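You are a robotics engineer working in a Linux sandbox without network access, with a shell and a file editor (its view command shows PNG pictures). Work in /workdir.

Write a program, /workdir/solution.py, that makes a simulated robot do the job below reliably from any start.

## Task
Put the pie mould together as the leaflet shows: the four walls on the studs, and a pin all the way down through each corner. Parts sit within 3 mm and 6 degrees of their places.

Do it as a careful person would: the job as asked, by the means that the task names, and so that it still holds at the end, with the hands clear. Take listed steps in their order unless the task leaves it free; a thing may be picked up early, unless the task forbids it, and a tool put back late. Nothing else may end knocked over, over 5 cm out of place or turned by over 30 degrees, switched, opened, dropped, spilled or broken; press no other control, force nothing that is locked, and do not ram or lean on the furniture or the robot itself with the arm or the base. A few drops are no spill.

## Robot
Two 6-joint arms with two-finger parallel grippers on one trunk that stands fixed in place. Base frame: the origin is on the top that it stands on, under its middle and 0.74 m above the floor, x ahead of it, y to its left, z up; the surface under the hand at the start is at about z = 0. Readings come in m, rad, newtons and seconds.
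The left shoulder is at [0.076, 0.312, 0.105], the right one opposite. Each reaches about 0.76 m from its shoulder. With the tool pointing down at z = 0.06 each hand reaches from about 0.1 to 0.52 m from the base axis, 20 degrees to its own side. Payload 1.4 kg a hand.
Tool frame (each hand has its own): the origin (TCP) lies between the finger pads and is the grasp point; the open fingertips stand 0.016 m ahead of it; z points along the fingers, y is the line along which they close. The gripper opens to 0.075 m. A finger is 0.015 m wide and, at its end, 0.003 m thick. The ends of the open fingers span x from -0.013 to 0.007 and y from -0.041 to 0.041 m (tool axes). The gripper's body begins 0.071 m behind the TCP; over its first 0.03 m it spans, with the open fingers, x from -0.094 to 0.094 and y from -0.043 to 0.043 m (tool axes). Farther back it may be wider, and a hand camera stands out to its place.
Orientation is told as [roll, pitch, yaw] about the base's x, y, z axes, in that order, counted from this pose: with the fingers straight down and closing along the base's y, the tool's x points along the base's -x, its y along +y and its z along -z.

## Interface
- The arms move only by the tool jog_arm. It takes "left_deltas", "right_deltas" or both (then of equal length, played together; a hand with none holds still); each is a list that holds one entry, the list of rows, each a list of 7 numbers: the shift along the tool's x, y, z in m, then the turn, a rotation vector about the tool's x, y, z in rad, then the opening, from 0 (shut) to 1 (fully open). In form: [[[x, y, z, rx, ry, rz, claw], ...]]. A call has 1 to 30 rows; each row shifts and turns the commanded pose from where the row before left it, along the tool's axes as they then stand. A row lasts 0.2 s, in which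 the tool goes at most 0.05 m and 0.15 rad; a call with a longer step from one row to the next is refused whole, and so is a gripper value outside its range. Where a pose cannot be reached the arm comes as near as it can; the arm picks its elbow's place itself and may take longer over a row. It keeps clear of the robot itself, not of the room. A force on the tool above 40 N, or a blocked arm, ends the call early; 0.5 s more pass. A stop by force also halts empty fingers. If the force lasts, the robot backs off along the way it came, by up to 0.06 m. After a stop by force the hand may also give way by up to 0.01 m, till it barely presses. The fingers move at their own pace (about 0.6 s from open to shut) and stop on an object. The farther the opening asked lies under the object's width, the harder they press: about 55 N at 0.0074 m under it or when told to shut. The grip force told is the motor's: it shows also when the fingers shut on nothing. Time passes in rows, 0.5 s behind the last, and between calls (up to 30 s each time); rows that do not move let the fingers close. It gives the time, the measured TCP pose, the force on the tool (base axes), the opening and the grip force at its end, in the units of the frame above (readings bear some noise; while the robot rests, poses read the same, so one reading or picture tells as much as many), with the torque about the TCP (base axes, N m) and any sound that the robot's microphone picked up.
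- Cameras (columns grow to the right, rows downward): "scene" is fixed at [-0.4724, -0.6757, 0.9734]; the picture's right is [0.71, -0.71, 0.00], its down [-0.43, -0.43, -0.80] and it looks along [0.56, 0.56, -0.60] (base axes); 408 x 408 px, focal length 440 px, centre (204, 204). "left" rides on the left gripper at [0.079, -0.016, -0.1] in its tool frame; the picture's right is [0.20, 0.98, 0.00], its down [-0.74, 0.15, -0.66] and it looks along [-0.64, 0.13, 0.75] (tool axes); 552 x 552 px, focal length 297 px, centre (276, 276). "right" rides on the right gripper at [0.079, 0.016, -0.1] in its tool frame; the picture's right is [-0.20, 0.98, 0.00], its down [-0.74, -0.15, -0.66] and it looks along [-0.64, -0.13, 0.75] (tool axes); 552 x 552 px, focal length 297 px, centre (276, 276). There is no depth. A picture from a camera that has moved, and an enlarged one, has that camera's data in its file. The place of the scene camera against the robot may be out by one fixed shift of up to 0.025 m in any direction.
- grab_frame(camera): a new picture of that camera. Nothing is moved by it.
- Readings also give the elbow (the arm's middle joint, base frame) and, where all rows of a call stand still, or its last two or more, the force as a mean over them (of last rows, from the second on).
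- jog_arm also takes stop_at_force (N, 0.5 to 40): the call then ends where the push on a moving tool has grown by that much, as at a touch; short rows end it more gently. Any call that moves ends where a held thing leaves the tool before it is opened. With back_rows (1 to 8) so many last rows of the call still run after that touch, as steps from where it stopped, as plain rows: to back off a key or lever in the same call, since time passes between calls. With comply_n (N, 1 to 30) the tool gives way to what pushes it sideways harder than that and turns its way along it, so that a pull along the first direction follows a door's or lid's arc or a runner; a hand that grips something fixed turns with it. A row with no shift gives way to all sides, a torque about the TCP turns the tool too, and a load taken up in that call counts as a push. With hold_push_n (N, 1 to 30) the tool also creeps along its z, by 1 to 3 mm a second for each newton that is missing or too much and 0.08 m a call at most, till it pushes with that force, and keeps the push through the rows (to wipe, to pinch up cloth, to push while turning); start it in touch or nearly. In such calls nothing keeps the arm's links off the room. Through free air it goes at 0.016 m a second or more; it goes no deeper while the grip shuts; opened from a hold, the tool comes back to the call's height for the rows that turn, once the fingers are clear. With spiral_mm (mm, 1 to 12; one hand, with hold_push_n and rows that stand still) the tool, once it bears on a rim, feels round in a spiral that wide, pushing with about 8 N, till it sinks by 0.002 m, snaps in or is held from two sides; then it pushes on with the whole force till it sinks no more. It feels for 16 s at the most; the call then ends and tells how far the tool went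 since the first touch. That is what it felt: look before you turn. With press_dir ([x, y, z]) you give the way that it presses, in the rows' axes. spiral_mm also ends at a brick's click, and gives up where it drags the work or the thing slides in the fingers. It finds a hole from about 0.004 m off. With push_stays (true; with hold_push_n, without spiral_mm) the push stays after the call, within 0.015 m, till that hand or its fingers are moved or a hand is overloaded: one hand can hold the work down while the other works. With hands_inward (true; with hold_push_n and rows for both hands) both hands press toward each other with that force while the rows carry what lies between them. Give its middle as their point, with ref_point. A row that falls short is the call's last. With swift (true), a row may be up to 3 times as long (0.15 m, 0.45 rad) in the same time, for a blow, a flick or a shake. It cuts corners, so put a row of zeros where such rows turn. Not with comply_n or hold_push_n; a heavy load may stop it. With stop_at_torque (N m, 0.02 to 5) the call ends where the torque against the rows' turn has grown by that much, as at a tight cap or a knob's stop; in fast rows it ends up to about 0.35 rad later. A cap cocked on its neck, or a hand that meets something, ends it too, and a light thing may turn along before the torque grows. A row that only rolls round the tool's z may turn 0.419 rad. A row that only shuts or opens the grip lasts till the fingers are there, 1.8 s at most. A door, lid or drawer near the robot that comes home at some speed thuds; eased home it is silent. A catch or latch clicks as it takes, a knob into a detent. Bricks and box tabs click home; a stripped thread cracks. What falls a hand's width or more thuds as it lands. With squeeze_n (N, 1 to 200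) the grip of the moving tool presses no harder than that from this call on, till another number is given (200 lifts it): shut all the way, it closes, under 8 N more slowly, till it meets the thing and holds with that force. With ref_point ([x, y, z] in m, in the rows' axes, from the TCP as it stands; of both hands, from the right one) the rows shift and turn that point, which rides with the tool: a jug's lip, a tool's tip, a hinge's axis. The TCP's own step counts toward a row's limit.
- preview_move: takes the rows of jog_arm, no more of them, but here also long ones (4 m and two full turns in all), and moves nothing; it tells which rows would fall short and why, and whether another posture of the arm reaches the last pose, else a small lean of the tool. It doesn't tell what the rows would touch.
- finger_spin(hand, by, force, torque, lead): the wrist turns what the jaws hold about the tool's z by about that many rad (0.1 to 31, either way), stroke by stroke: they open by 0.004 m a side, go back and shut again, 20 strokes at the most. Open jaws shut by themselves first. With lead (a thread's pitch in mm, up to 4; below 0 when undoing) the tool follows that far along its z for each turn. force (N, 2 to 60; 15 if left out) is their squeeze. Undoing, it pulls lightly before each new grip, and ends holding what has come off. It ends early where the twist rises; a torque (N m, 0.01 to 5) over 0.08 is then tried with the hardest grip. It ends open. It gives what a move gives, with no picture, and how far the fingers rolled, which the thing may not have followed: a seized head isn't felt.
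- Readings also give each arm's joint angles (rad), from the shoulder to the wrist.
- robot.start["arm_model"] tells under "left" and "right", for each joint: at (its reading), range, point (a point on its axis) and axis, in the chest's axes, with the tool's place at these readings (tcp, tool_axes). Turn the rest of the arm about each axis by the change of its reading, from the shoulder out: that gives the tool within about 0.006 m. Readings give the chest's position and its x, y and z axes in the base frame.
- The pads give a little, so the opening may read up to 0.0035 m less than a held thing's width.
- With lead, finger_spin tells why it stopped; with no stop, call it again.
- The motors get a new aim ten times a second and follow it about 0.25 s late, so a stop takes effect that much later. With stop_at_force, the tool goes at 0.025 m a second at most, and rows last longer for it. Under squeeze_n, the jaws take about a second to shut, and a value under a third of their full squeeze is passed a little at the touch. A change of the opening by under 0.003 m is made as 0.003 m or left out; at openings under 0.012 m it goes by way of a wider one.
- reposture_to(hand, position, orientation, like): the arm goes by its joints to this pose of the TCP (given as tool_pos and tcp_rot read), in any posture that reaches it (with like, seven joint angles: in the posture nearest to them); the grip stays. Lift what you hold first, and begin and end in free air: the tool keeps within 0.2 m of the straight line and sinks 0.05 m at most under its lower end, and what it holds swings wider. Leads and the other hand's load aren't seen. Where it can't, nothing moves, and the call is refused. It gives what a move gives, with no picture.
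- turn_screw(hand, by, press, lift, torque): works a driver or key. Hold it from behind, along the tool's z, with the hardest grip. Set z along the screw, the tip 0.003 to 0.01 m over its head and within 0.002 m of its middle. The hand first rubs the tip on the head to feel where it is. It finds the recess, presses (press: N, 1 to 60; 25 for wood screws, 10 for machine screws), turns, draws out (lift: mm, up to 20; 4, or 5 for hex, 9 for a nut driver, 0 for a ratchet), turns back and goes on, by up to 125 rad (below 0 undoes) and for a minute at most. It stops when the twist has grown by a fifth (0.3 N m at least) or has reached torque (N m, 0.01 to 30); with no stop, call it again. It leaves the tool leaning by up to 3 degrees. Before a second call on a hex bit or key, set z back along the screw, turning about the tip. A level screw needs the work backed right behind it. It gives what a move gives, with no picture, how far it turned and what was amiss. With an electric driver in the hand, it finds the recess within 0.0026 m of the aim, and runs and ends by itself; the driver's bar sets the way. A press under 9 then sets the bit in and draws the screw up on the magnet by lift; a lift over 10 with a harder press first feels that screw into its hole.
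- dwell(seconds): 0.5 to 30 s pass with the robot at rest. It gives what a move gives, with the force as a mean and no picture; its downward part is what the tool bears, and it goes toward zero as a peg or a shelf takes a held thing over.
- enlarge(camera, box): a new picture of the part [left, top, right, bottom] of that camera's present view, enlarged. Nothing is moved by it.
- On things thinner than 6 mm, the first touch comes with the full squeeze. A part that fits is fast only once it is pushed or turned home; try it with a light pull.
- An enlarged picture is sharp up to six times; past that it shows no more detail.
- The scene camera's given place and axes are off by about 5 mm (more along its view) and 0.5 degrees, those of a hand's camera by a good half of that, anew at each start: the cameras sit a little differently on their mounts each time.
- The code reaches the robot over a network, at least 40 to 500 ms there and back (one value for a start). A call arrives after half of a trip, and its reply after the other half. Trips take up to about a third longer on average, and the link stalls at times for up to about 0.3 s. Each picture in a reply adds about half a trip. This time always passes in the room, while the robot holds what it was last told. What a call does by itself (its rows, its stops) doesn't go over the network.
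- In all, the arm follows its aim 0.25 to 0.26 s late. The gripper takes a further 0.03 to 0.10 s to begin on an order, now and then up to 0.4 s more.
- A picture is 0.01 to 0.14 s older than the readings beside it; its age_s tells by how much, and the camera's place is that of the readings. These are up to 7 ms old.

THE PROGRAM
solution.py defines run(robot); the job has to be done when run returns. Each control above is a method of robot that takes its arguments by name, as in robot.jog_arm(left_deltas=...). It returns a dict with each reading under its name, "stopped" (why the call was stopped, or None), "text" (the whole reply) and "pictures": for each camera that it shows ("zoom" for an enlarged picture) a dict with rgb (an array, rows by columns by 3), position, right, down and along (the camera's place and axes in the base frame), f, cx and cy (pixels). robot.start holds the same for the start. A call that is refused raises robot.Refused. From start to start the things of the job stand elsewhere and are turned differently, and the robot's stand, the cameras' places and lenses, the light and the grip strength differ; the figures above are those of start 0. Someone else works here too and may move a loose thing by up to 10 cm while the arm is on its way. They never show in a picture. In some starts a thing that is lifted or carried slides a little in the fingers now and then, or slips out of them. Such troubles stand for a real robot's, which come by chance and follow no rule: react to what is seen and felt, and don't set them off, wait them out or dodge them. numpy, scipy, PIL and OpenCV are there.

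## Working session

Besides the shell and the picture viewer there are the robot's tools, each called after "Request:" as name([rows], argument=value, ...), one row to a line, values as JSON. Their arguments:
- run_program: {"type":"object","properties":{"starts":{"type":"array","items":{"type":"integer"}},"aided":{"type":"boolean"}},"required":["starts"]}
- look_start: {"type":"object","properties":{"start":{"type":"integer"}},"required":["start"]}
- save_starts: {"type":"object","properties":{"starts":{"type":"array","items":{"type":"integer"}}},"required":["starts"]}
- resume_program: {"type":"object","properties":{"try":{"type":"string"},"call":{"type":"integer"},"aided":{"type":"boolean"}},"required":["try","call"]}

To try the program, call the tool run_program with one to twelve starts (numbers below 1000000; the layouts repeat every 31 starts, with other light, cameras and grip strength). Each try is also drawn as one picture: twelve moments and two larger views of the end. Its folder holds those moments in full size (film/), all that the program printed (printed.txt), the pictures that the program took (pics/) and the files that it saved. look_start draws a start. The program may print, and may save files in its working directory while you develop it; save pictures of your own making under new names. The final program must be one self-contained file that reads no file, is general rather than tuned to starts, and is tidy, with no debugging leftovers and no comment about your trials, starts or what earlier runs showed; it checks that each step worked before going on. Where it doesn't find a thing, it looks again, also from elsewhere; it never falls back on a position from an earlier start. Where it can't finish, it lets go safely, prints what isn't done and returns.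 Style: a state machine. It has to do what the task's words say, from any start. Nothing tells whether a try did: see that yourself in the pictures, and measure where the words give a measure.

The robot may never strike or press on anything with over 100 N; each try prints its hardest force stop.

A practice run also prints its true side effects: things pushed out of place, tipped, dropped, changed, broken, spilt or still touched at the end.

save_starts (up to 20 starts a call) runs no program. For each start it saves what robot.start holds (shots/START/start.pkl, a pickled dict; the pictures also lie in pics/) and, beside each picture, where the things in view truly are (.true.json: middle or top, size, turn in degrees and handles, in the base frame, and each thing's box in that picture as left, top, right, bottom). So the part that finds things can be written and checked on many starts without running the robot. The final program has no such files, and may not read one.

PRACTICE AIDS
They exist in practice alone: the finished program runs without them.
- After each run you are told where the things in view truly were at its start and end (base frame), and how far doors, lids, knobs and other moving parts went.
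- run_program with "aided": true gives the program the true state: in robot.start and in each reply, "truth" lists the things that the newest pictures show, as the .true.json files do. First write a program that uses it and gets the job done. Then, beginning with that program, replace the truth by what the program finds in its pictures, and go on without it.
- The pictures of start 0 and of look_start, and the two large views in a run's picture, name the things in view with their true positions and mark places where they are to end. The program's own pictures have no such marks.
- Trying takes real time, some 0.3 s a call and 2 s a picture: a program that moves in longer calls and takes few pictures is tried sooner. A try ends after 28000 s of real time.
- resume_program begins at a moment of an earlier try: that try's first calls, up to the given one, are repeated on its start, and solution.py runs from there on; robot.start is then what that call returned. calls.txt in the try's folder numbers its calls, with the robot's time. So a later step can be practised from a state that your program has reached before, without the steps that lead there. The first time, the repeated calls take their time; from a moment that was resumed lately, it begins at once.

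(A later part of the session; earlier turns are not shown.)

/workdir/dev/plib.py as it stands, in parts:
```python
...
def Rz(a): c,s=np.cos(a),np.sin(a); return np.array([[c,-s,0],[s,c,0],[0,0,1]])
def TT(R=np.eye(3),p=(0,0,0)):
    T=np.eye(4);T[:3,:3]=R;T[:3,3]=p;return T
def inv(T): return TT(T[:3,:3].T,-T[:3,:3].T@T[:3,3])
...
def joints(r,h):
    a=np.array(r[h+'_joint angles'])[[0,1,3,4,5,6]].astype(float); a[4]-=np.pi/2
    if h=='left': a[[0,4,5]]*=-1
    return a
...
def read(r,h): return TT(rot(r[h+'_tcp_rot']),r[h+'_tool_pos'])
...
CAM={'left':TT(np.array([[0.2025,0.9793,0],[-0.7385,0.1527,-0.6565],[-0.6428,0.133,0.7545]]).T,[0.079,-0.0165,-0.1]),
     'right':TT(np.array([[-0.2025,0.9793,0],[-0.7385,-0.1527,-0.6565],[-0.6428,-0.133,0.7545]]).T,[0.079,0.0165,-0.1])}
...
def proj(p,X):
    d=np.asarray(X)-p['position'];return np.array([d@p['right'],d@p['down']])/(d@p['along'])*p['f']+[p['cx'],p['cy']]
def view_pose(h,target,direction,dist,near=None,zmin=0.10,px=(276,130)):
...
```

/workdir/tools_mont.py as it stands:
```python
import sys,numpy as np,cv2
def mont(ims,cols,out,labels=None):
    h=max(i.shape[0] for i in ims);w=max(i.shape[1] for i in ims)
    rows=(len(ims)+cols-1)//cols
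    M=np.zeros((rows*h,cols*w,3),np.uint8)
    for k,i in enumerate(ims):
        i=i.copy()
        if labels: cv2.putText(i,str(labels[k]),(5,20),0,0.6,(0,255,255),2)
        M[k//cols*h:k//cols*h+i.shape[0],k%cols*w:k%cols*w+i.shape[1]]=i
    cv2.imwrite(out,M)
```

View /workdir/tmp/a.png

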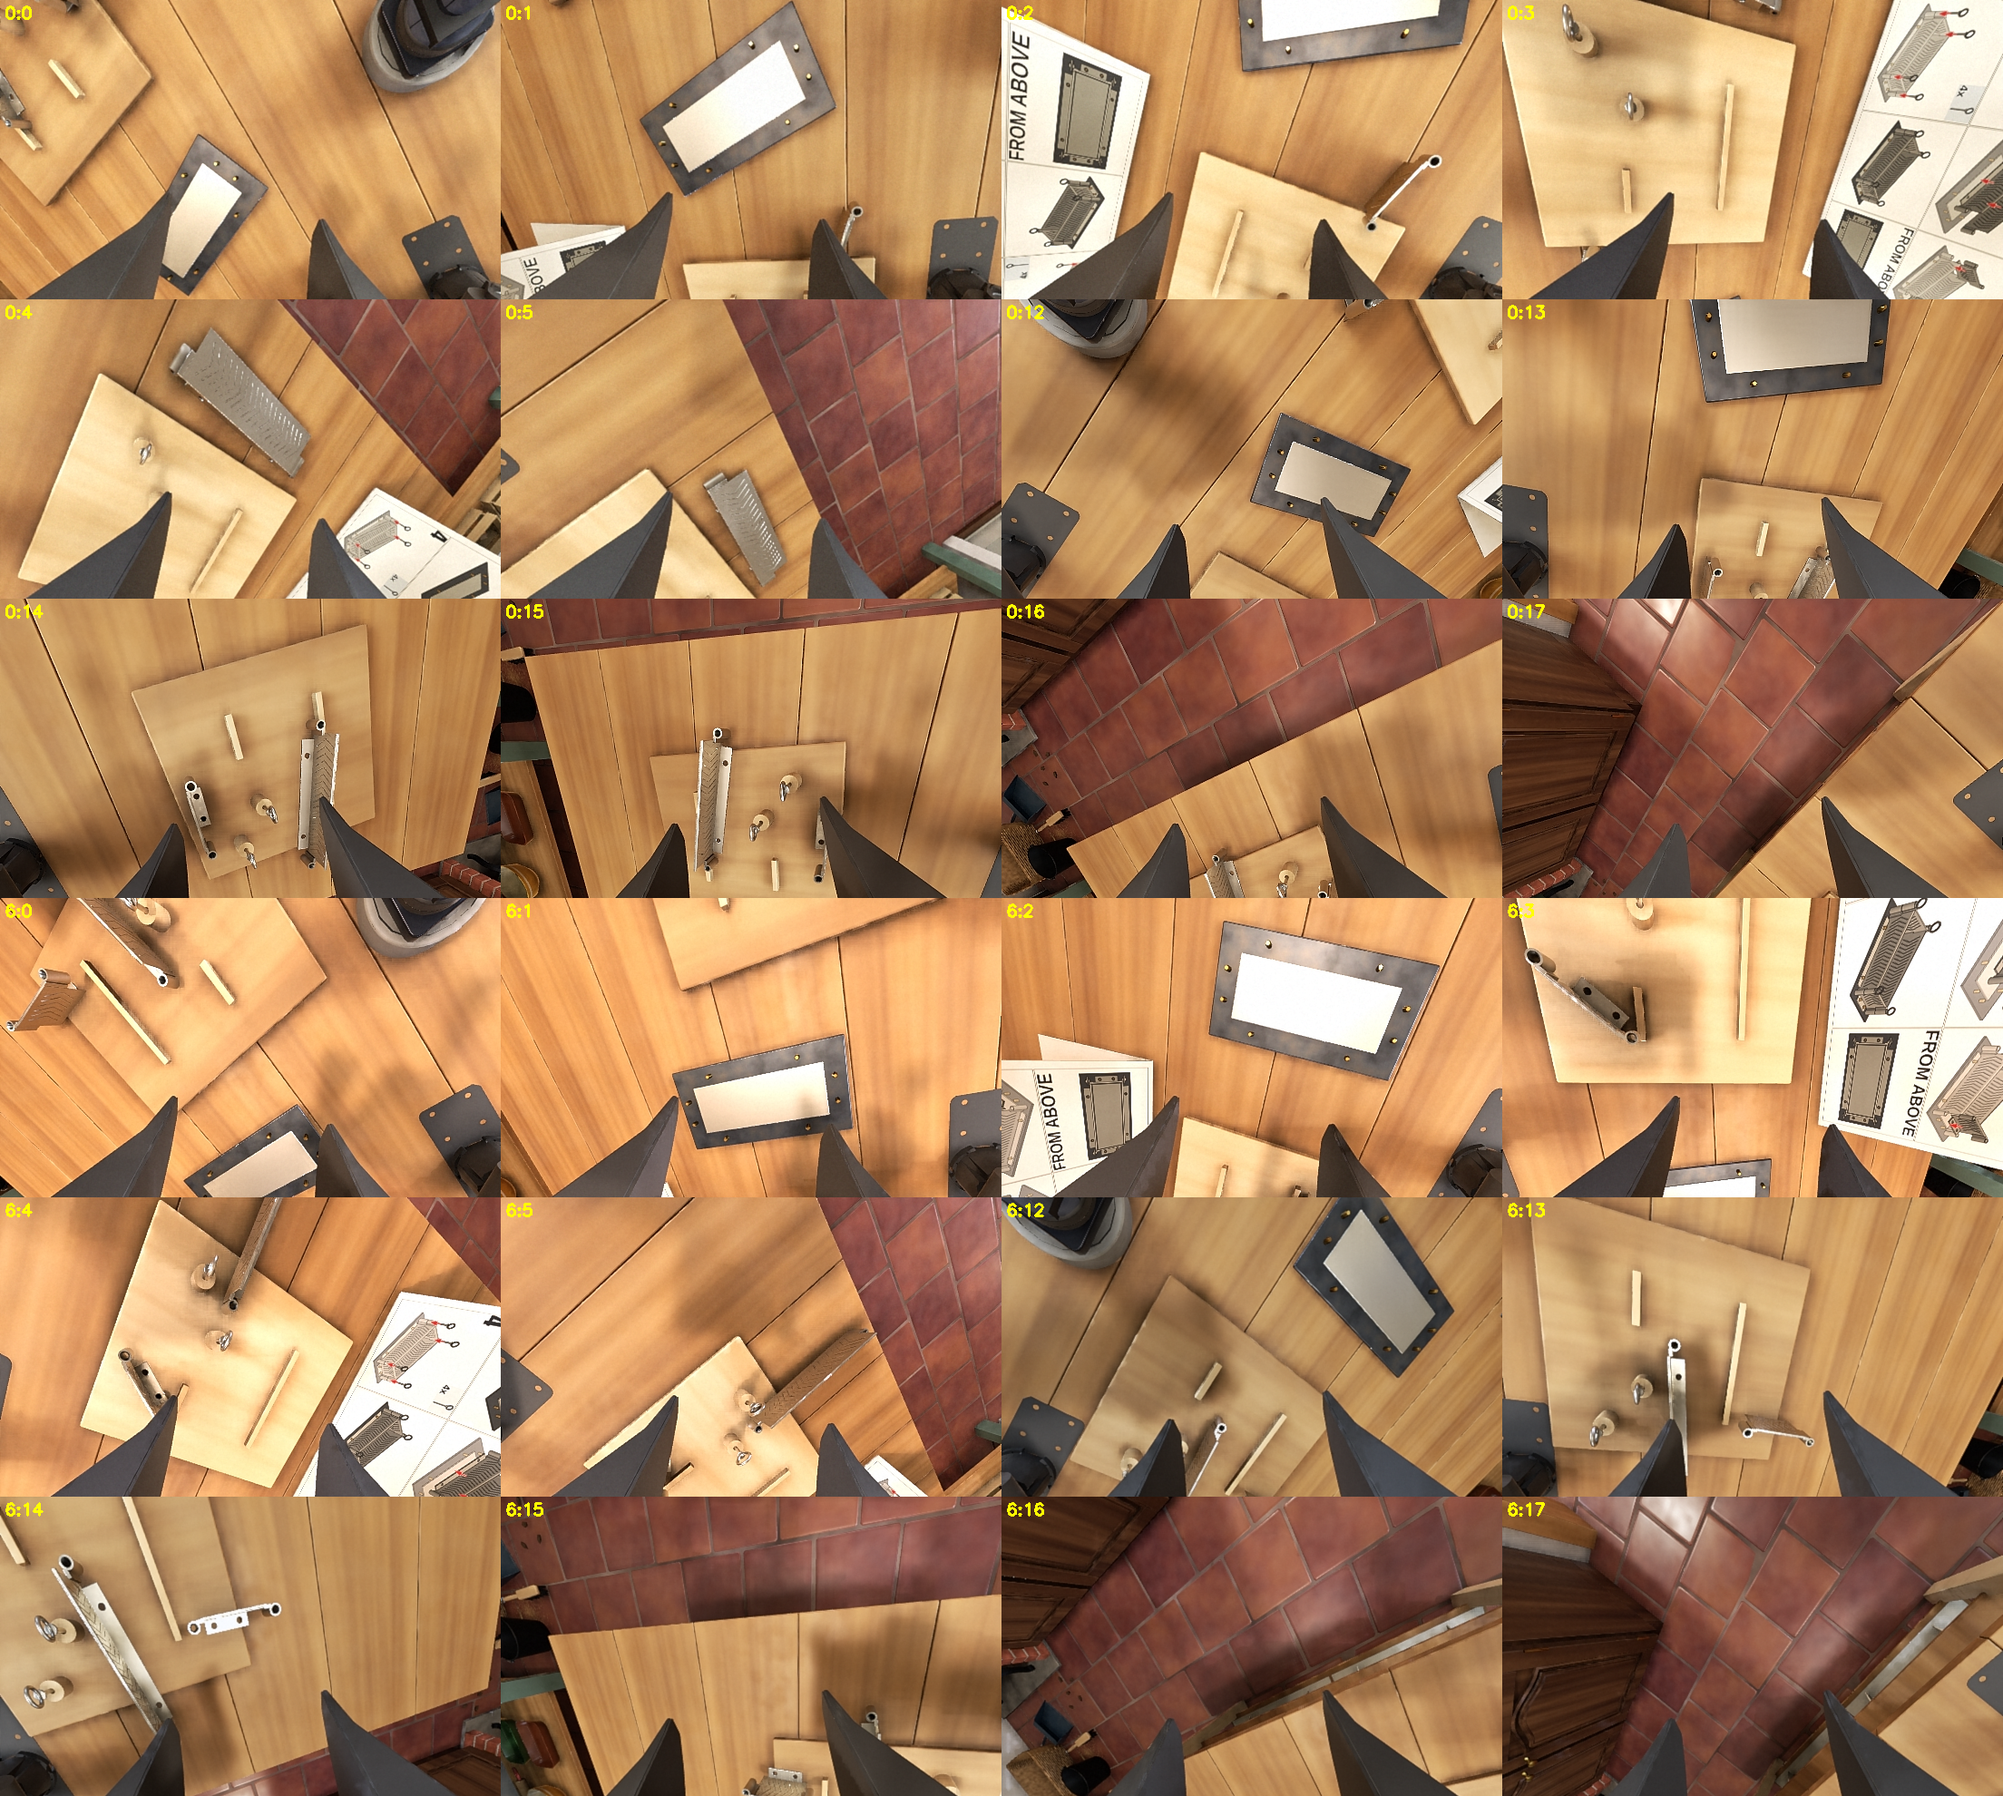

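```bash
cd /workdir; cat > dev/floor0.py <<'E'
import sys;sys.path.insert(0,'dev');sys.path.insert(0,'.')
from plib import *
import cv2
from tools_mont import mont
ims=[]
L=pickle.load(open('runs/005_start2/log.pkl','rb'))
im=L[0]['pic']['rgb'][...,::-1]
cv2.imwrite('tmp/a.png',cv2.resize(im[:260,60:500],None,fx=3,fy=3,interpolation=cv2.INTER_CUBIC))
E
python3 dev/floor0.py
```

```text
(no output)
```

View /workdir/tmp/a.png

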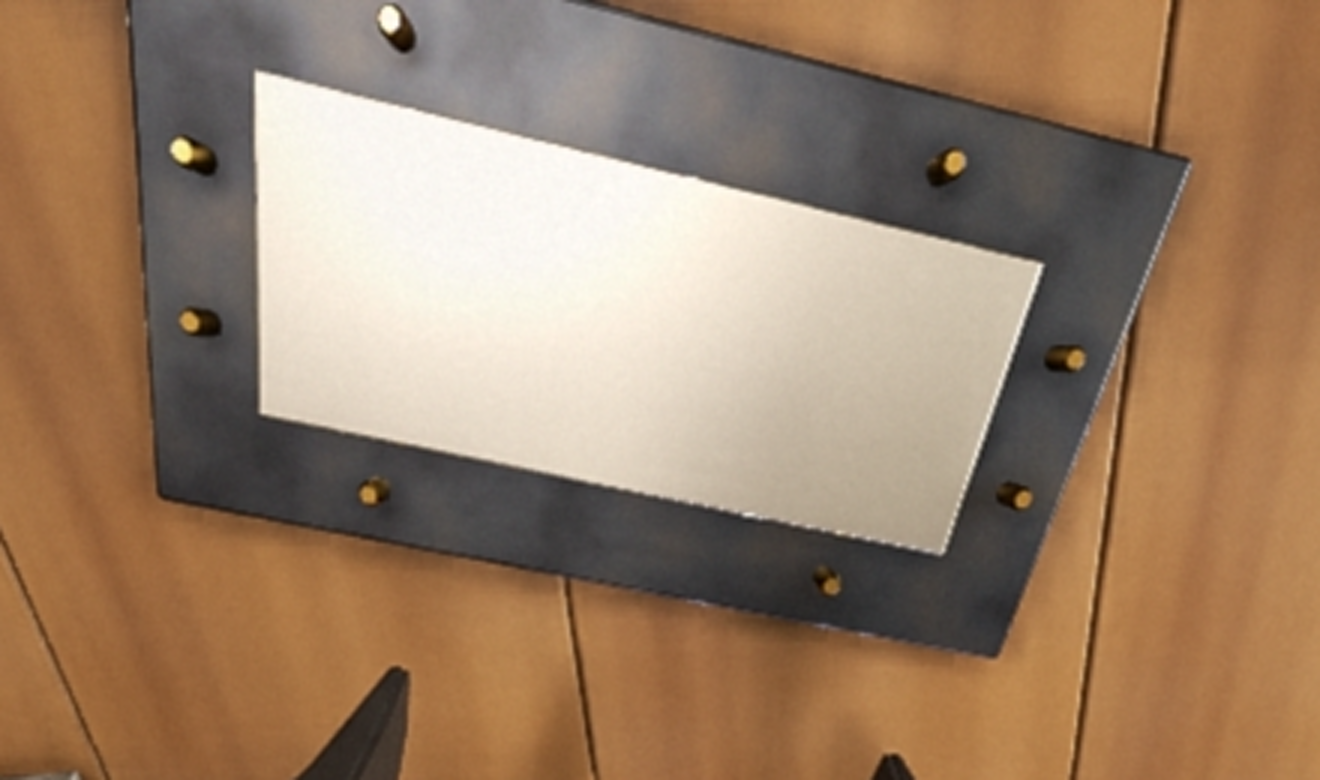

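```bash
cd /workdir; cat > dev/floor0.py <<'E'
import sys;sys.path.insert(0,'dev');sys.path.insert(0,'.')
from plib import *
import cv2
cv=lambda a:(np.array(a,float)+0.5)/3+[60,0]
K=np.array([[297.3,0,276],[0,297.3,276],[0,0,1]])
O=np.array([[-117,-60,5],[117,-60,5],[117,60,5],[-117,60,5.]])
ok,r,t=cv2.solvePnP(O,cv([(160,495),(997,657),(1191,158),(120.3,-119)]),K,None,flags=cv2.SOLVEPNP_IPPE)
R=cv2.Rodrigues(r)[0];c=-R.T@t.ravel();print(c)
def bp(u,z):
    d=R.T@np.linalg.solve(K,[*u,1]);return c+d*(z-c[2])/d[2]
for u in cv([(254,71), (1043,264), (943,555), (259,413)]):print(bp(u,5))
for u in cv([(390,18), (953,162), (1072,358), (1020,497), (828,582), (370,493), (190,321), (183,151)]):print(bp(u,17),bp(u,15))
E
python3 dev/floor0.py
```

```text
[ -7.6177 -34.3966 251.3621]
[-93.0302  32.8647   5.    ]
[92.6657 33.084   5.    ]
[ 89.134 -36.703   5.   ]
[-89.8568 -35.5638   5.    ]
[-62.2817  44.1154  17.    ] [-62.7482  44.7854  15.    ]
[60.8611 44.3025 17.    ] [61.4455 44.9741 15.    ]
[101.5721  12.739   17.    ] [102.5039  13.1413  15.    ]
[ 99.6344 -19.4967  17.    ] [100.5497 -19.3696  15.    ]
[ 56.6563 -48.4939  17.    ] [ 57.2048 -48.6142  15.    ]
[-59.4423 -48.3643  17.    ] [-59.8846 -48.4835  15.    ]
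[-101.3747  -19.3294   17.    ] [-102.1748  -19.2008   15.    ]
[-102.9473   12.6683   17.    ] [-103.7608   13.07     15.    ]
```

```bash
cd /workdir; cat > dev/vis0.py <<'E'
from plib import *
import cv2
cv2.setNumThreads(1)
MM=1e-3
def expm(v): return TT(Ro.from_rotvec(v[3:]).as_matrix(),v[:3])
def logm(T): return np.r_[T[:3,3],Ro.from_matrix(T[:3,:3]).as_rotvec()]
def tp(T,P): return P@T[:3,:3].T+T[:3,3]
class Shape:
    def __init__(s,step=3.):
        s.boxes=[];s.rods=[];s.holes=[];s.P=[];s.D=[];s.Rr=[];s.step=step;s.tag=[];s.name=''
    def add(s,P,D,r=0.):
        s.P.append(P*MM);s.D.append(np.broadcast_to(D,P.shape));s.Rr.append(np.full(len(P),r*MM));s.tag+= [s.name]*len(P)
    def line(s,a,b,r=0.,n=None):
        a=np.array(a,float);b=np.array(b,float);L=np.linalg.norm(b-a);n=n or max(1,int(L/s.step+0.37))
        s.add(a+np.outer((np.arange(n)+.5)/n,b-a),(b-a)/L,r)
    def circle(s,c,ax,r,n=14):
        t=np.arange(n)*2*np.pi/n+0.1;E=np.eye(3);u=E[(ax+1)%3];v=E[(ax+2)%3]
        s.add(np.array(c,float)+r*(np.outer(np.cos(t),u)+np.outer(np.sin(t),v)),np.outer(-np.sin(t),u)+np.outer(np.cos(t),v))
    def box(s,x,y,z,edges=True):
        B=np.sort(np.array([x,y,z],float),1);s.boxes.append(B.T*MM)
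        if edges:
          for ax in range(3):
            i,j=(ax+1)%3,(ax+2)%3
            for p in B[i]:
                for q in B[j]:
                    a=np.zeros(3);a[i]=p;a[j]=q;b=a.copy();a[ax],b[ax]=B[ax]
                    if B[ax,1]-B[ax,0]>3.3: s.line(a,b)
    def rod(s,c,ax,span,r,ends=(0,1),n=14):
        a=np.array(c,float);b=a.copy();a[ax],b[ax]=span
        s.rods.append((ax,a*MM,b*MM,r*MM));s.line(a,b,r);s.line(a,b,-r)
        for e in ends: s.circle((a,b)[e],ax,r,n)
    def done(s,keep=None):
        s.P,s.D,s.Rr=np.vstack(s.P),np.vstack(s.D),np.concatenate(s.Rr);s.tag=np.array(s.tag)
        if keep is None:
            a=np.cross(s.D,np.eye(3)[np.argmin(abs(s.D)+[2e-9,1e-9,0],1)]);a/=np.linalg.norm(a,axis=1)[:,None];b=np.cross(s.D,a)
            n=sum(s.inside(s.P+2e-4*(i*a+j*b)).astype(int) for i in(-1,1) for j in(-1,1))
            straight=np.abs(s.D).max(1)>1-1e-9
            keep=(s.Rr!=0)|~straight|(n%2==1)
        s.keep=keep;s.P,s.D,s.Rr,s.tag=s.P[keep],s.D[keep],s.Rr[keep],s.tag[keep];return s
    def inside(s,P):
        o=np.zeros(len(P),bool)
        for B in s.boxes:o|=((P>B[0])&(P<B[1])).all(1)
        for ax,a,b,r in s.rods:
            d=P-a;o|=(d[:,ax]>0)&(P[:,ax]<b[ax])&((d*d).sum(1)-d[:,ax]**2<r*r)
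        return o
    def points(s,eye):
        n=np.cross(s.D,eye-s.P);n/=np.linalg.norm(n,axis=1)[:,None]+1e-12
        return s.P+n*s.Rr[:,None]
    def hides(s,eye,P,gap=1.2e-4):
        d=P-eye;d=np.where(abs(d)<1e-9,1e-9,d);o=np.zeros(len(P),bool)
        for B in s.boxes:
            t0=(B[0]+gap-eye)/d;t1=(B[1]-gap-eye)/d
            lo=np.minimum(t0,t1).max(1);hi=np.maximum(t0,t1).min(1);o|=(lo<hi)&(lo<1)&(hi>0)
        for ax,a,b,r in s.rods:
            k=[i for i in range(3) if i!=ax];e=(eye-a)[k];A=(d[:,k]**2).sum(1);Bq=d[:,k]@e;q=Bq*Bq-A*(e@e-(r-gap)**2)
            w=np.sqrt(np.maximum(q,0));t0=(a[ax]+gap-eye[ax])/d[:,ax];t1=(b[ax]-gap-eye[ax])/d[:,ax]
            lo=np.maximum((-Bq-w)/A,np.minimum(t0,t1));hi=np.minimum((-Bq+w)/A,np.maximum(t0,t1));o|=(q>0)&(lo<hi)&(lo<1)&(hi>0)
        return o
class View:
    def __init__(s,pic,h=None):
        s.rgb=pic['rgb'];s.f=pic['f'];s.c=np.array([pic['cx'],pic['cy']])-0.5;s.h=h;s.n=s.rgb.shape[0]
        s.T=TT(Ro.from_matrix(np.c_[pic['right'],pic['down'],pic['along']]).as_matrix(),pic['position'])
        lab=cv2.cvtColor(s.rgb.astype(np.float32)/255,cv2.COLOR_RGB2Lab)*np.float32([1,1.3,1.3])
        s.lab=cv2.GaussianBlur(lab,(0,0),0.7);s.free=np.ones(s.rgb.shape[:2],bool);s._o={}
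    def px(s,P): return P[...,:2]/np.maximum(P[...,2:],1e-4)*s.f+s.c
    def ok(s,u,m=2):
        i=np.clip(np.round(u).astype(int),0,s.n-1)
        return ((u>m)&(u<s.n-1-m)).all(-1)&s.free[i[...,1],i[...,0]]
    def oriented(s,blur):
        if blur not in s._o:
            gx=cv2.Sobel(s.lab,cv2.CV_32F,1,0)/8;gy=cv2.Sobel(s.lab,cv2.CV_32F,0,1)/8
            xx,xy,yy=(gx*gx).sum(2),(gx*gy).sum(2),(gy*gy).sum(2);m=np.sqrt(np.hypot(xx-yy,2*xy))+1e-6;w=m*m/(m*m+16)*s.free
            c,sn=(xx-yy)/m**2*1,2*xy/m**2;O=[]
            for k in range(12):
                e=w*np.exp(3*(c*np.cos(k*np.pi/6)+sn*np.sin(k*np.pi/6)-1))
                e=cv2.dilate(e.astype(np.float32),np.ones((2*int(blur*.7)+1,)*2,np.uint8));O.append(cv2.GaussianBlur(e,(0,0),blur*.7))
            O=np.array(O);O-=O.mean(0)*0.7;O[:,[0,-1]]=0;O[:,:,[0,-1]]=0;s._o[blur]=O
        return s._o[blur]
def samples(v,sh,T,others=(),clip=True):
    """T: shape in the camera frame. Returns index, points, pixels, normals, pixel Jacobian wrt. a twist of the shape."""
    eye=inv(T)[:3,3];P=sh.points(eye);C=tp(T,P);u=v.px(C)
    k=np.flatnonzero((C[:,2]>0.02)&(v.ok(u) if clip else True));k=k[~sh.hides(eye,P[k])]
    for S,To in others:
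        I=inv(To);k=k[~S.hides(I[:3,3],tp(I,C[k]))]
    P,C,u=P[k],C[k],u[k];A=np.zeros((len(k),2,3));A[:,0,0]=A[:,1,1]=1;A[:,:,2]=-C[:,:2]/C[:,2:];A*=v.f/C[:,2,None,None]
    A=A@T[:3,:3];t=np.einsum('nij,nj->ni',A,sh.D[k]);ln=np.linalg.norm(t,axis=1)+1e-9;n=np.c_[-t[:,1],t[:,0]]/ln[:,None]
    J=np.concatenate([A,np.cross(P[:,None,:],A)],2)
    return k,P,u,n,J,np.minimum(1,ln*C[:,2]/v.f*1.2)
def profiles(v,u,n,R,st=0.5):
    r=np.arange(-R-st,R+1.5*st,st);t=np.c_[n[:,1],-n[:,0]];A=0
    for a in(-1.,0,1.):
        X=((u+a*t)[:,None]+r[None,:,None]*n[:,None]).astype(np.float32)
        A=A+cv2.remap(v.lab,X[...,0],X[...,1],cv2.INTER_LINEAR,borderMode=cv2.BORDER_REPLICATE)
    return r[1:-1],np.linalg.norm(A[:,2:]-A[:,:-2],axis=2)/(6*st)
def peaks(v,u,n,R):
    r,g=profiles(v,u,n,R);a,b,c=g[:,:-2],g[:,1:-1],g[:,2:]
    pk=(b>a)&(b>=c);off=r[1:-1]+0.25*(a-c)/np.minimum(a-2*b+c,-1e-6)*pk
    return off,pk*b*b/(b*b+9)
def coarse(v,sh,T,S,blur,rng,n=1500,others=()):
    k,P,u,nn,J,w=samples(v,sh,T,others,clip=False);q=np.arange(len(k))[::max(1,len(k)//160)]
    u,nn,J,w=u[q],nn[q],J[q],w[q];O=v.oriented(blur);b=np.round(np.arctan2(nn[:,1],nn[:,0])*12/np.pi).astype(int)%12
    Lc=np.linalg.cholesky(S+1e-14*np.eye(6));Z=rng.standard_normal((n,6));Z[0]=0;JL=(J@Lc).reshape(-1,6).astype(np.float32)
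    for sd in(0.35,0.2,0.1,0.05,0):
        U=np.clip(np.round(u+(Z.astype(np.float32)@JL.T).reshape(len(Z),-1,2)).astype(int),0,v.n-1)
        sc=O[b,U[...,1],U[...,0]]@w/w.sum()-0.003*(Z*Z).sum(1);top=Z[np.argsort(-sc)[:20]]
        Z=np.vstack([top,np.repeat(top,25,0)+sd*rng.standard_normal((500,6))])
    return T@expm(Lc@top[0]),sc.max()
def refine(v,sh,T,T0,S,sigs=(3,2,1.2,0.8),others=()):
    W=np.linalg.inv(S)
    for sg in sigs:
        k,P,u,n,J,w0=samples(v,sh,T,others)
        if len(k)<8:return T,np.zeros((6,6)),0,None
        off,st=peaks(v,u,n,int(3*sg+1));A=np.einsum('ni,nij->nj',n,J);d=np.zeros(6);e0=logm(inv(T0)@T)
        for it in range(4):
            p=st*np.exp(-0.5*((off-(A@d)[:,None])/sg)**2);ps=p.sum(1);w=w0*ps/(ps+0.15);y=(p*off).sum(1)/(ps+1e-9)
            H=(A.T*w)@A/(2*sg)**2;d=np.linalg.solve(H+W,(A.T*w)@y/(2*sg)**2-W@e0)
        T=T@expm(d)
    return T,H,(p.max(1)*w0).sum()/w0.sum(),(k,u,n,y,w)
def draw(v,items,scale=1):
    im=cv2.resize(v.rgb[...,::-1].copy(),None,fx=scale,fy=scale,interpolation=cv2.INTER_CUBIC)
    for sh,T,col in items:
        k,P,u,n,J,w=samples(v,sh,T)
        for a,b in zip((u+.5)*scale-.5,n):
            t=np.array([b[1],-b[0]])*1.2;cv2.line(im,tuple(((a-t)*16).astype(int).tolist()),tuple(((a+t)*16).astype(int).tolist()),col,1,cv2.LINE_AA,4)
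    return im
def view_cov(T,rot_sd,pos_sd):
    """covariance of a shape's twist caused by a turn and shift of the camera"""
    I=inv(T);e=I[:3,3];K=np.array([[0,-e[2],e[1]],[e[2],0,-e[0]],[-e[1],e[0],0]])
    G=np.block([[np.eye(3),K],[np.zeros((3,3)),np.eye(3)]])
    return G@np.diag([pos_sd**2]*3+[rot_sd**2]*3)@G.T
FP=dict(px=90.,py=35.,ph=5.5,h=5.,sx=60.,sy=46.,ex=101.,ey=16.,sr=2.5,sh=17.,ox=117.,oy=60.)
def floor_shape(p=FP,keep=None):
    s=Shape(5.);s.name='plate';s.box((-p['ox'],p['ox']),(-p['oy'],p['oy']),(0,p['h']));s.name='panel'
    c=[(-1,-1),(1,-1),(1,1),(-1,1)]
    s.box((-p['px'],p['px']),(-p['py'],p['py']),(p['h'],p['ph']),edges=False)
    for a,b in zip(c,c[1:]+c[:1]): s.line((a[0]*p['px'],a[1]*p['py'],p['ph']),(b[0]*p['px'],b[1]*p['py'],p['ph']))
    s.name='stud'
    for i,j in c:
        for x,y in((p['sx'],p['sy']),(p['ex'],p['ey'])): s.rod((i*x,j*y,0),2,(p['h'],p['sh']),p['sr'],ends=(1,),n=8)
    return s.done(keep)
E
cat > dev/cal1.py <<'E'
import sys;sys.path.insert(0,'dev');sys.path.insert(0,'.')
from vis0 import *
from tools_mont import mont
import glob,json
rng=np.random.default_rng(0);F=floor_shape();out=[];ims=[];lab=[]
for d in sorted(glob.glob('runs/006_*')):
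    s=int(d.split('start')[1]);L=pickle.load(open(d+'/log.pkl','rb'))
    t=[t for l in L for t in l['truth'] if t['name']=='mould floor'][0];TF=TT(Rz(np.radians(t['yaw'])),[*t['centre'][:2],0])
    for i,l in enumerate(L):
        v=View(l['pic'],l['h']);T0=inv(v.T)@TF;u=v.px(T0[:3,3])
        if not(40<u[0]<510 and 20<u[1]<250):continue
        t0=time.time()
        S=view_cov(T0,0.045,0.006);T,sc=coarse(v,F,T0,S,5,rng,4000);T,sc=coarse(v,F,T,S/9,2,rng)
        T,H,q,_=refine(v,F,T,T0,S*4)
        C=TF@inv(T);M=read(l['state'],l['h']);Tt=C@inv(CAM[l['h']])
        print(s,i,l['h'],l['tag'],'%.2f %.2f %.2fs'%(sc,q,time.time()-t0),((Tt[:3,3]-M[:3,3])*1000).round(1),np.degrees(Ro.from_matrix(M[:3,:3].T@Tt[:3,:3]).as_rotvec()).round(1),joints(l['state'],l['h']).round(2))
        out.append(dict(s=s,i=i,h=l['h'],T=T,H=H,q=q,TF=TF,state=l['state'],camT=v.T,cmd=l['cmd'],tag=l['tag']))
        if len(ims)<12: ims.append(draw(v,[(F,T0,(255,0,0)),(F,T,(0,255,0))])[:330]);lab.append(f'{s}:{i}')
pickle.dump(out,open('tmp/cal1.pkl','wb'));mont(ims,3,'tmp/a.png',lab)
E
python3 dev/cal1.py > tmp/o.txt; head -52 tmp/o.txt; wc -l tmp/o.txt
```

```text
0 1 left survey 0.59 0.77 0.58s [-3.1  6.8 -2.9] [ 0.2 -0.4 -1.6] [-0.36 -0.2   1.57  1.48  0.29 -1.58]
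0 6 left cal 0.36 0.75 0.48s [-0.2  5.3  1.3] [-0.5 -1.  -1.4] [-1.01 -0.09  1.85  1.2  -0.52 -1.74]
0 7 left cal 0.54 0.64 0.49s [0.9 3.4 1. ] [-0.8  0.2 -1.6] [-0.96  0.35  1.26  1.32 -0.14  0.26]
0 8 left cal 0.56 0.57 0.46s [-2.2  2.9 -1.2] [-0.5  0.8 -1.3] [-0.25  0.23  1.54  1.49  0.64  1.91]
0 9 left cal 0.55 0.61 0.30s [2.3 2.5 0.6] [-1.6 -1.3 -2.1] [-0.76  0.29  1.45  1.3  -0.19 -1.75]
0 10 left cal 0.55 0.64 0.30s [ 1.1  1.7 -2.6] [-1.6 -1.7 -1.1] [-0.9   0.03  1.75  0.92 -0.34 -1.83]
0 11 left cal 0.39 0.72 0.31s [1.6 2.7 2.4] [-0.4 -0.6 -1.7] [-1.01  0.27  1.45  1.47 -0.57 -1.17]
0 12 right survey 0.52 0.74 0.28s [-2.2 -5.  -5.7] [ 1.8 -3.  -6.8] [ 0.8  -0.2   1.57  1.48 -0.3   1.56]
0 13 right survey 0.38 0.70 0.28s [-3.2 -2.8 -6. ] [ 1.5 -2.9 -7.4] [ 0.36 -0.2   1.57  1.48 -0.3   1.57]
0 18 right cal 0.49 0.69 0.28s [-4.5 -0.8 -4.4] [ 2.3 -3.1 -7.5] [0.86 0.06 1.71 1.06 0.12 1.5 ]
0 19 right cal 0.51 0.62 0.29s [-3.9 -7.  -6.3] [ 2.4 -1.6 -7.6] [ 0.75  0.04  1.76  1.08 -0.06  0.99]
0 20 right cal 0.47 0.71 0.28s [-2.4 -1.8 -8. ] [ 3.6  1.2 -6.7] [ 0.62  0.73  0.77  1.47 -0.46  0.49]
0 21 right cal 0.47 0.56 0.30s [ 0.8 -0.9 -5.9] [-1.5  4.3 -6.9] [ 0.57  0.59  1.06  1.45 -0.57 -1.39]
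0 22 right cal 0.37 0.59 0.31s [  0.2  -3.6 -11.3] [ 2.   2.4 -6.9] [ 0.57  0.67  0.95  1.26 -0.57  0.16]
0 23 right cal 0.39 0.70 0.29s [-5.7  0.4 -6.5] [ 3.2 -2.5 -7.6] [0.8  0.46 1.18 1.14 0.09 1.15]
1 0 left survey 0.55 0.80 0.32s [-11.1 -10.6  13.7] [ 4.2  1.7 -0.7] [-0.8  -0.2   1.57  1.49  0.29 -1.57]
1 1 left survey 0.58 0.81 0.33s [-10.   -4.4   9.7] [ 5.1  1.8 -0.5] [-0.36 -0.2   1.57  1.48  0.29 -1.59]
1 6 left cal 0.52 0.65 0.29s [-8.7 -8.6  0.5] [ 4.3 -3.1 -0.1] [-0.52  0.44  1.35  1.5   0.4  -0.65]
1 7 left cal 0.57 0.71 0.30s [-5.5 -7.9  9. ] [4.3 1.1 0.5] [-0.38  0.    1.97  1.07  0.51 -1.63]
1 8 left cal 0.35 0.69 0.28s [-13.4  -8.6   1.3] [-2.8 -2.4 -1.9] [-0.99  0.31  1.35  1.33  0.03  0.97]
1 9 left cal 0.59 0.72 0.29s [-6.2 -6.7 14. ] [4.5 1.9 0.2] [-0.26 -0.18  1.97  1.1   0.36 -1.85]
1 10 left cal 0.42 0.75 0.30s [-13.1 -13.9   6.1] [ 4.2 -1.4 -1.8] [-0.82  0.06  1.57  1.22 -0.06 -0.93]
1 11 left cal 0.49 0.65 0.31s [-13.5 -13.5   5.1] [ 3.2 -2.3 -1.1] [-0.82  0.09  1.54  1.23  0.1  -0.69]
1 12 right survey 0.57 0.76 0.33s [ 3.3 -2.9 -6. ] [ 2.8 -2.3 -0.6] [ 0.79 -0.2   1.57  1.48 -0.3   1.56]
1 13 right survey 0.38 0.69 0.36s [ 7.3 -3.5 -7.1] [ 2.9 -1.1 -0.7] [ 0.36 -0.2   1.57  1.48 -0.3   1.57]
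1 18 right cal 0.49 0.52 0.40s [ 5.5 -9.7 -5.1] [ 0.8  2.4 -0.9] [ 0.69  0.06  1.7   1.09 -0.19 -0.5 ]
1 19 right cal 0.53 0.53 0.40s [ 6.8 -8.8 -8.1] [-1.1  2.1 -0.5] [ 0.79 -0.28  1.98  0.98 -0.45 -1.3 ]
1 20 right cal 0.55 0.63 0.37s [ 7.7 -7.6 -6. ] [-1.2  2.2 -0.7] [ 0.85  0.01  1.63  1.15 -0.33 -1.36]
1 21 right cal 0.49 0.65 0.29s [ 5.5 -5.8 -8.2] [ 2.6  1.6 -0.3] [ 0.55  0.01  1.76  1.07 -0.42  0.62]
1 22 right cal 0.61 0.70 0.30s [ 3.4 -2.7 -8.5] [ 3.2 -0.1 -0.2] [ 0.5   0.29  1.59  1.13 -0.58  1.14]
1 23 right cal 0.49 0.52 0.35s [ 4.8 -9.7 -8.9] [-0.2  1.4 -0.4] [ 0.74  0.23  1.44  1.12 -0.21 -1.09]
10 0 left survey 0.49 0.70 0.30s [-5.2 -2.7  4.8] [ 1.5 -1.3  5.9] [-0.79 -0.2   1.57  1.49  0.29 -1.56]
10 1 left survey 0.55 0.76 0.37s [-0.3  1.6  6.7] [ 0.7 -0.1  6. ] [-0.36 -0.19  1.56  1.48  0.29 -1.57]
10 6 left cal 0.37 0.66 0.32s [-0.9 -1.5  5.7] [-3.  -3.2  3.7] [-1.03  0.2   1.62  0.86 -0.18  0.61]
10 7 left cal 0.49 0.61 0.30s [-2.6 -4.7  7.3] [-0.6 -2.1  4.6] [-1.04  0.08  1.64  1.05 -0.48 -0.32]
10 8 left cal 0.44 0.60 0.39s [ 0.7 -9.1  7.4] [-2.9  0.9  5.6] [-0.76  0.37  1.34  1.12  0.23  1.48]
10 9 left cal 0.56 0.67 0.29s [-6.1 -3.6  1.6] [ 1.8 -0.1  6.6] [-0.42  0.39  1.37  1.48  0.41 -1.93]
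10 10 left cal 0.59 0.71 0.29s [-5.2 -5.   7.7] [ 1.3 -0.1  4.8] [-0.71 -0.19  1.93  0.91 -0.06 -1.92]
10 11 left cal 0.55 0.69 0.32s [-5.3 -1.3  4.2] [ 1.1 -0.4  5.9] [-0.51 -0.09  1.96  0.86  0.4  -1.58]
10 12 right survey 0.48 0.68 0.37s [-2.8  5.  -1.6] [-2.1 -1.7 -0.5] [ 0.79 -0.2   1.57  1.48 -0.29  1.57]
10 13 right survey 0.60 0.81 0.38s [-1.3 -2.4 -4.5] [-2.4 -0.5 -0.3] [ 0.36 -0.2   1.57  1.48 -0.29  1.57]
10 18 right cal 0.60 0.72 0.38s [-2.9 -2.3 -7.5] [-2.1 -1.  -0.9] [ 0.28  0.17  1.67  1.25 -0.47  1.38]
10 19 right cal 0.44 0.56 0.38s [ 4.2 -1.5 -5.6] [ 0.2 -1.7 -1.1] [ 0.43  0.36  1.33  1.23 -0.52  0.08]
10 20 right cal 0.48 0.48 0.39s [-0.9  2.7 -0.8] [ 2.2 -3.   0.9] [ 0.99 -0.17  1.94  0.83  0.16 -0.31]
10 21 right cal 0.38 0.63 0.37s [-0.3 -0.3 -5.5] [-1.1 -2.1 -1.2] [ 0.34  0.3   1.53  0.92 -0.53  0.64]
10 22 right cal 0.59 0.72 0.38s [-4.3 -0.9 -7.2] [-2.1 -0.4 -1.3] [ 0.31  0.09  1.77  1.31 -0.51  1.62]
10 23 right cal 0.58 0.64 0.38s [-0.6  4.8 -1.3] [2.9 0.9 0.3] [ 0.75  0.39  1.18  1.48 -0.09 -1.44]
19 0 left survey 0.54 0.78 0.32s [-1.9  1.5  2.9] [ 0.2 -2.4  3.6] [-0.79 -0.2   1.57  1.48  0.3  -1.56]
19 1 left survey 0.57 0.81 0.40s [-6.9  4.  -0.2] [ 1.1 -1.6  3.8] [-0.36 -0.2   1.56  1.48  0.29 -1.58]
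19 6 left cal 0.54 0.67 0.37s [-1.5 -2.7  3. ] [-0.4 -3.4  3.4] [-0.67  0.3   1.45  1.48  0.16 -1.48]
19 7 left cal 0.47 0.53 0.37s [0.3 3.8 3.4] [-1.6 -1.7  3.5] [-0.64 -0.15  1.88  1.04 -0.02  0.23]
19 8 left cal 0.41 0.72 0.34s [ 4.6 -7.5  4.6] [-0.8  1.1  3.5] [-1.04  0.07  1.63  1.37  0.06  1.57]
187 tmp/o.txt
```

View /workdir/tmp/a.png

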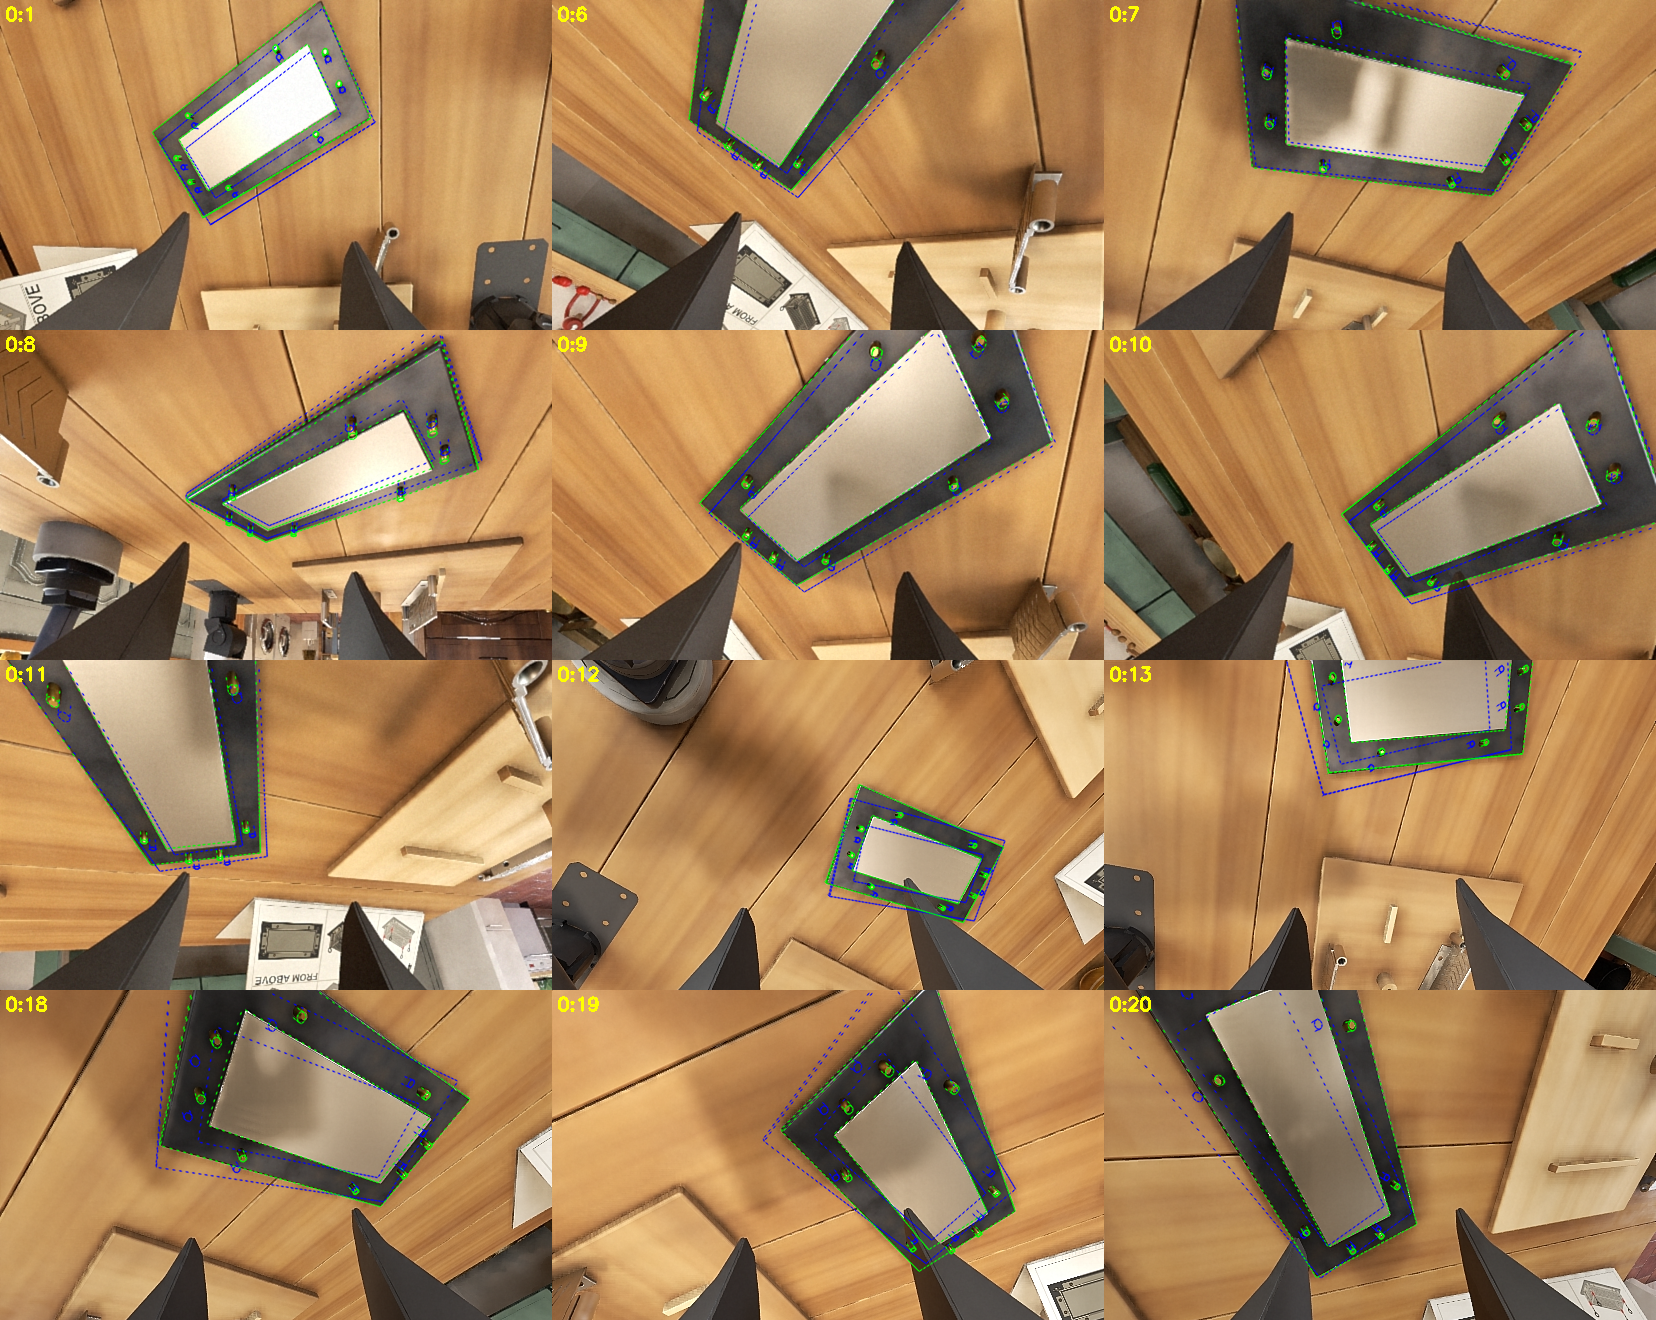

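```bash
cd /workdir; cat > dev/bundle0.py <<'E'
from vis0 import *
def bundle(fn,p,free,obs,sigs=(1.5,1.2,1,0.8,0.8,0.8),prior=1.0,others=None):
    p=dict(p)
    for sg in sigs:
        sh=fn(p);dS=[]
        for k in free:
            q=dict(p);q[k]+=1e-3;s2=fn(q,sh.keep);dS.append(s2)
        Hs=np.eye(len(free))/prior**2;bs=np.zeros(len(free));qs=[];res=[]
        for o in obs:
            v,T=o[0],o[1];z=max(1,v.f/297.3)**0.5
            T,H,q,m=refine(v,sh,T,T,np.diag([.003**2]*3+[.03**2]*3),(sg*z,sg*z));o[1]=T;qs.append(q)
            k,P,u,n,J,w0=samples(v,sh,T);off,st=peaks(v,u,n,int(3*sg*z+1));pp=st*np.exp(-.5*(off/sg/z)**2);ps=pp.sum(1);w=w0*ps/(ps+.15)/z**2;y=(pp*off).sum(1)/(ps+1e-9)
            A=np.einsum('ni,nij->nj',n,J);eye=inv(T)[:3,3]
            B=np.array([((v.px(tp(T,s2.points(eye)[k]))-u)*n).sum(1)/1e-3 for s2 in dS]).T
            AA=(A.T*w)@A+np.eye(6)*1;AB=(A.T*w)@B;G=np.linalg.solve(AA,AB)
            Hs+=(B.T*w)@B-AB.T@G;bs+=(B.T*w)@y-G.T@((A.T*w)@y);res.append(np.sqrt((w*y*y).sum()/w.sum()))
        d=np.linalg.solve(Hs,bs)
        for k,x in zip(free,d):p[k]+=x
        print('q %.3f rms %.3f'%(np.mean(qs),np.mean(res)),{k:round(float(p[k]),2) for k in free})
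    print('sd',dict(zip(free,np.sqrt(np.diag(np.linalg.inv(Hs))).round(2).tolist())))
    return p
E
cat > dev/cal2.py <<'E'
import sys;sys.path.insert(0,'dev');sys.path.insert(0,'.')
from bundle0 import *
O=[o for o in pickle.load(open('tmp/cal1.pkl','rb')) if o['tag']=='cal' and o['q']>0.5][::2]
obs=[];Ls={}
for o in O:
    if o['s'] not in Ls: Ls={o['s']:pickle.load(open(f"runs/006_start{o['s']}/log.pkl",'rb'))}
    obs.append([View(Ls[o['s']][o['i']]['pic']),o['T']])
p=bundle(floor_shape,FP,['px','py','ph','h','sx','sy','ex','ey','sr','sh','oy'],obs,sigs=(2,1.5,1.5,1.2,1,1,.8,.8,.7,.7,.7,.7))
E
python3 dev/cal2.py
```

```text
q 0.838 rms 0.829 {'px': 89.99, 'py': 34.38, 'ph': 6.05, 'h': 3.32, 'sx': 60.13, 'sy': 46.14, 'ex': 101.52, 'ey': 16.01, 'sr': 2.02, 'sh': 15.36, 'oy': 59.89}
q 0.871 rms 0.462 {'px': 89.81, 'py': 34.14, 'ph': 5.81, 'h': 2.28, 'sx': 60.16, 'sy': 46.25, 'ex': 101.78, 'ey': 16.06, 'sr': 2.01, 'sh': 14.01, 'oy': 59.89}
q 0.888 rms 0.386 {'px': 89.69, 'py': 34.05, 'ph': 5.37, 'h': 1.52, 'sx': 60.15, 'sy': 46.25, 'ex': 101.82, 'ey': 16.07, 'sr': 2.05, 'sh': 13.16, 'oy': 59.91}
q 0.873 rms 0.363 {'px': 89.6, 'py': 34.01, 'ph': 5.05, 'h': 1.01, 'sx': 60.1, 'sy': 46.21, 'ex': 101.74, 'ey': 16.06, 'sr': 2.09, 'sh': 12.72, 'oy': 59.95}
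q 0.856 rms 0.354 {'px': 89.54, 'py': 34.0, 'ph': 4.84, 'h': 0.7, 'sx': 60.06, 'sy': 46.18, 'ex': 101.67, 'ey': 16.06, 'sr': 2.11, 'sh': 12.5, 'oy': 59.99}
q 0.858 rms 0.349 {'px': 89.52, 'py': 33.99, 'ph': 4.68, 'h': 0.48, 'sx': 60.05, 'sy': 46.17, 'ex': 101.64, 'ey': 16.05, 'sr': 2.11, 'sh': 12.33, 'oy': 60.0}
q 0.834 rms 0.346 {'px': 89.48, 'py': 33.98, 'ph': 4.58, 'h': 0.3, 'sx': 60.02, 'sy': 46.15, 'ex': 101.6, 'ey': 16.05, 'sr': 2.1, 'sh': 12.24, 'oy': 60.01}
q 0.838 rms 0.337 {'px': 89.47, 'py': 33.97, 'ph': 4.45, 'h': 0.14, 'sx': 60.01, 'sy': 46.14, 'ex': 101.58, 'ey': 16.04, 'sr': 2.1, 'sh': 12.12, 'oy': 60.01}
q 0.806 rms 0.381 {'px': 89.49, 'py': 33.99, 'ph': 4.43, 'h': 0.14, 'sx': 60.03, 'sy': 46.13, 'ex': 101.57, 'ey': 16.03, 'sr': 2.09, 'sh': 12.14, 'oy': 60.01}
q 0.808 rms 0.378 {'px': 89.51, 'py': 33.99, 'ph': 4.41, 'h': 0.14, 'sx': 60.03, 'sy': 46.11, 'ex': 101.57, 'ey': 16.03, 'sr': 2.08, 'sh': 12.16, 'oy': 60.01}
q 0.808 rms 0.377 {'px': 89.52, 'py': 33.99, 'ph': 4.41, 'h': 0.14, 'sx': 60.04, 'sy': 46.11, 'ex': 101.57, 'ey': 16.03, 'sr': 2.08, 'sh': 12.16, 'oy': 60.01}
q 0.808 rms 0.377 {'px': 89.52, 'py': 33.99, 'ph': 4.4, 'h': 0.14, 'sx': 60.04, 'sy': 46.11, 'ex': 101.58, 'ey': 16.03, 'sr': 2.08, 'sh': 12.17, 'oy': 60.01}
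sd {'px': 0.56, 'py': 0.21, 'ph': 0.71, 'h': 1.0, 'sx': 0.38, 'sy': 0.29, 'ex': 0.64, 'ey': 0.1, 'sr': 0.02, 'sh': 0.71, 'oy': 1.0}
```

```bash
cd /workdir; python3 -c "
import cv2,pickle
from tools_mont import *
L=pickle.load(open('runs/006_start0/log.pkl','rb'));M=pickle.load(open('runs/005_start2/log.pkl','rb'))
f=lambda im:cv2.resize(im[...,::-1],(900,600),interpolation=cv2.INTER_CUBIC)
import numpy as np
g=lambda im:(255*(im/255.)**0.6).astype(np.uint8)
mont([f(g(L[8]['pic']['rgb'][20:170,270:495])),f(g(M[3]['pic']['rgb'][20:270,0:375]))],2,'tmp/a.png')
"
```

```text
(no output)
```

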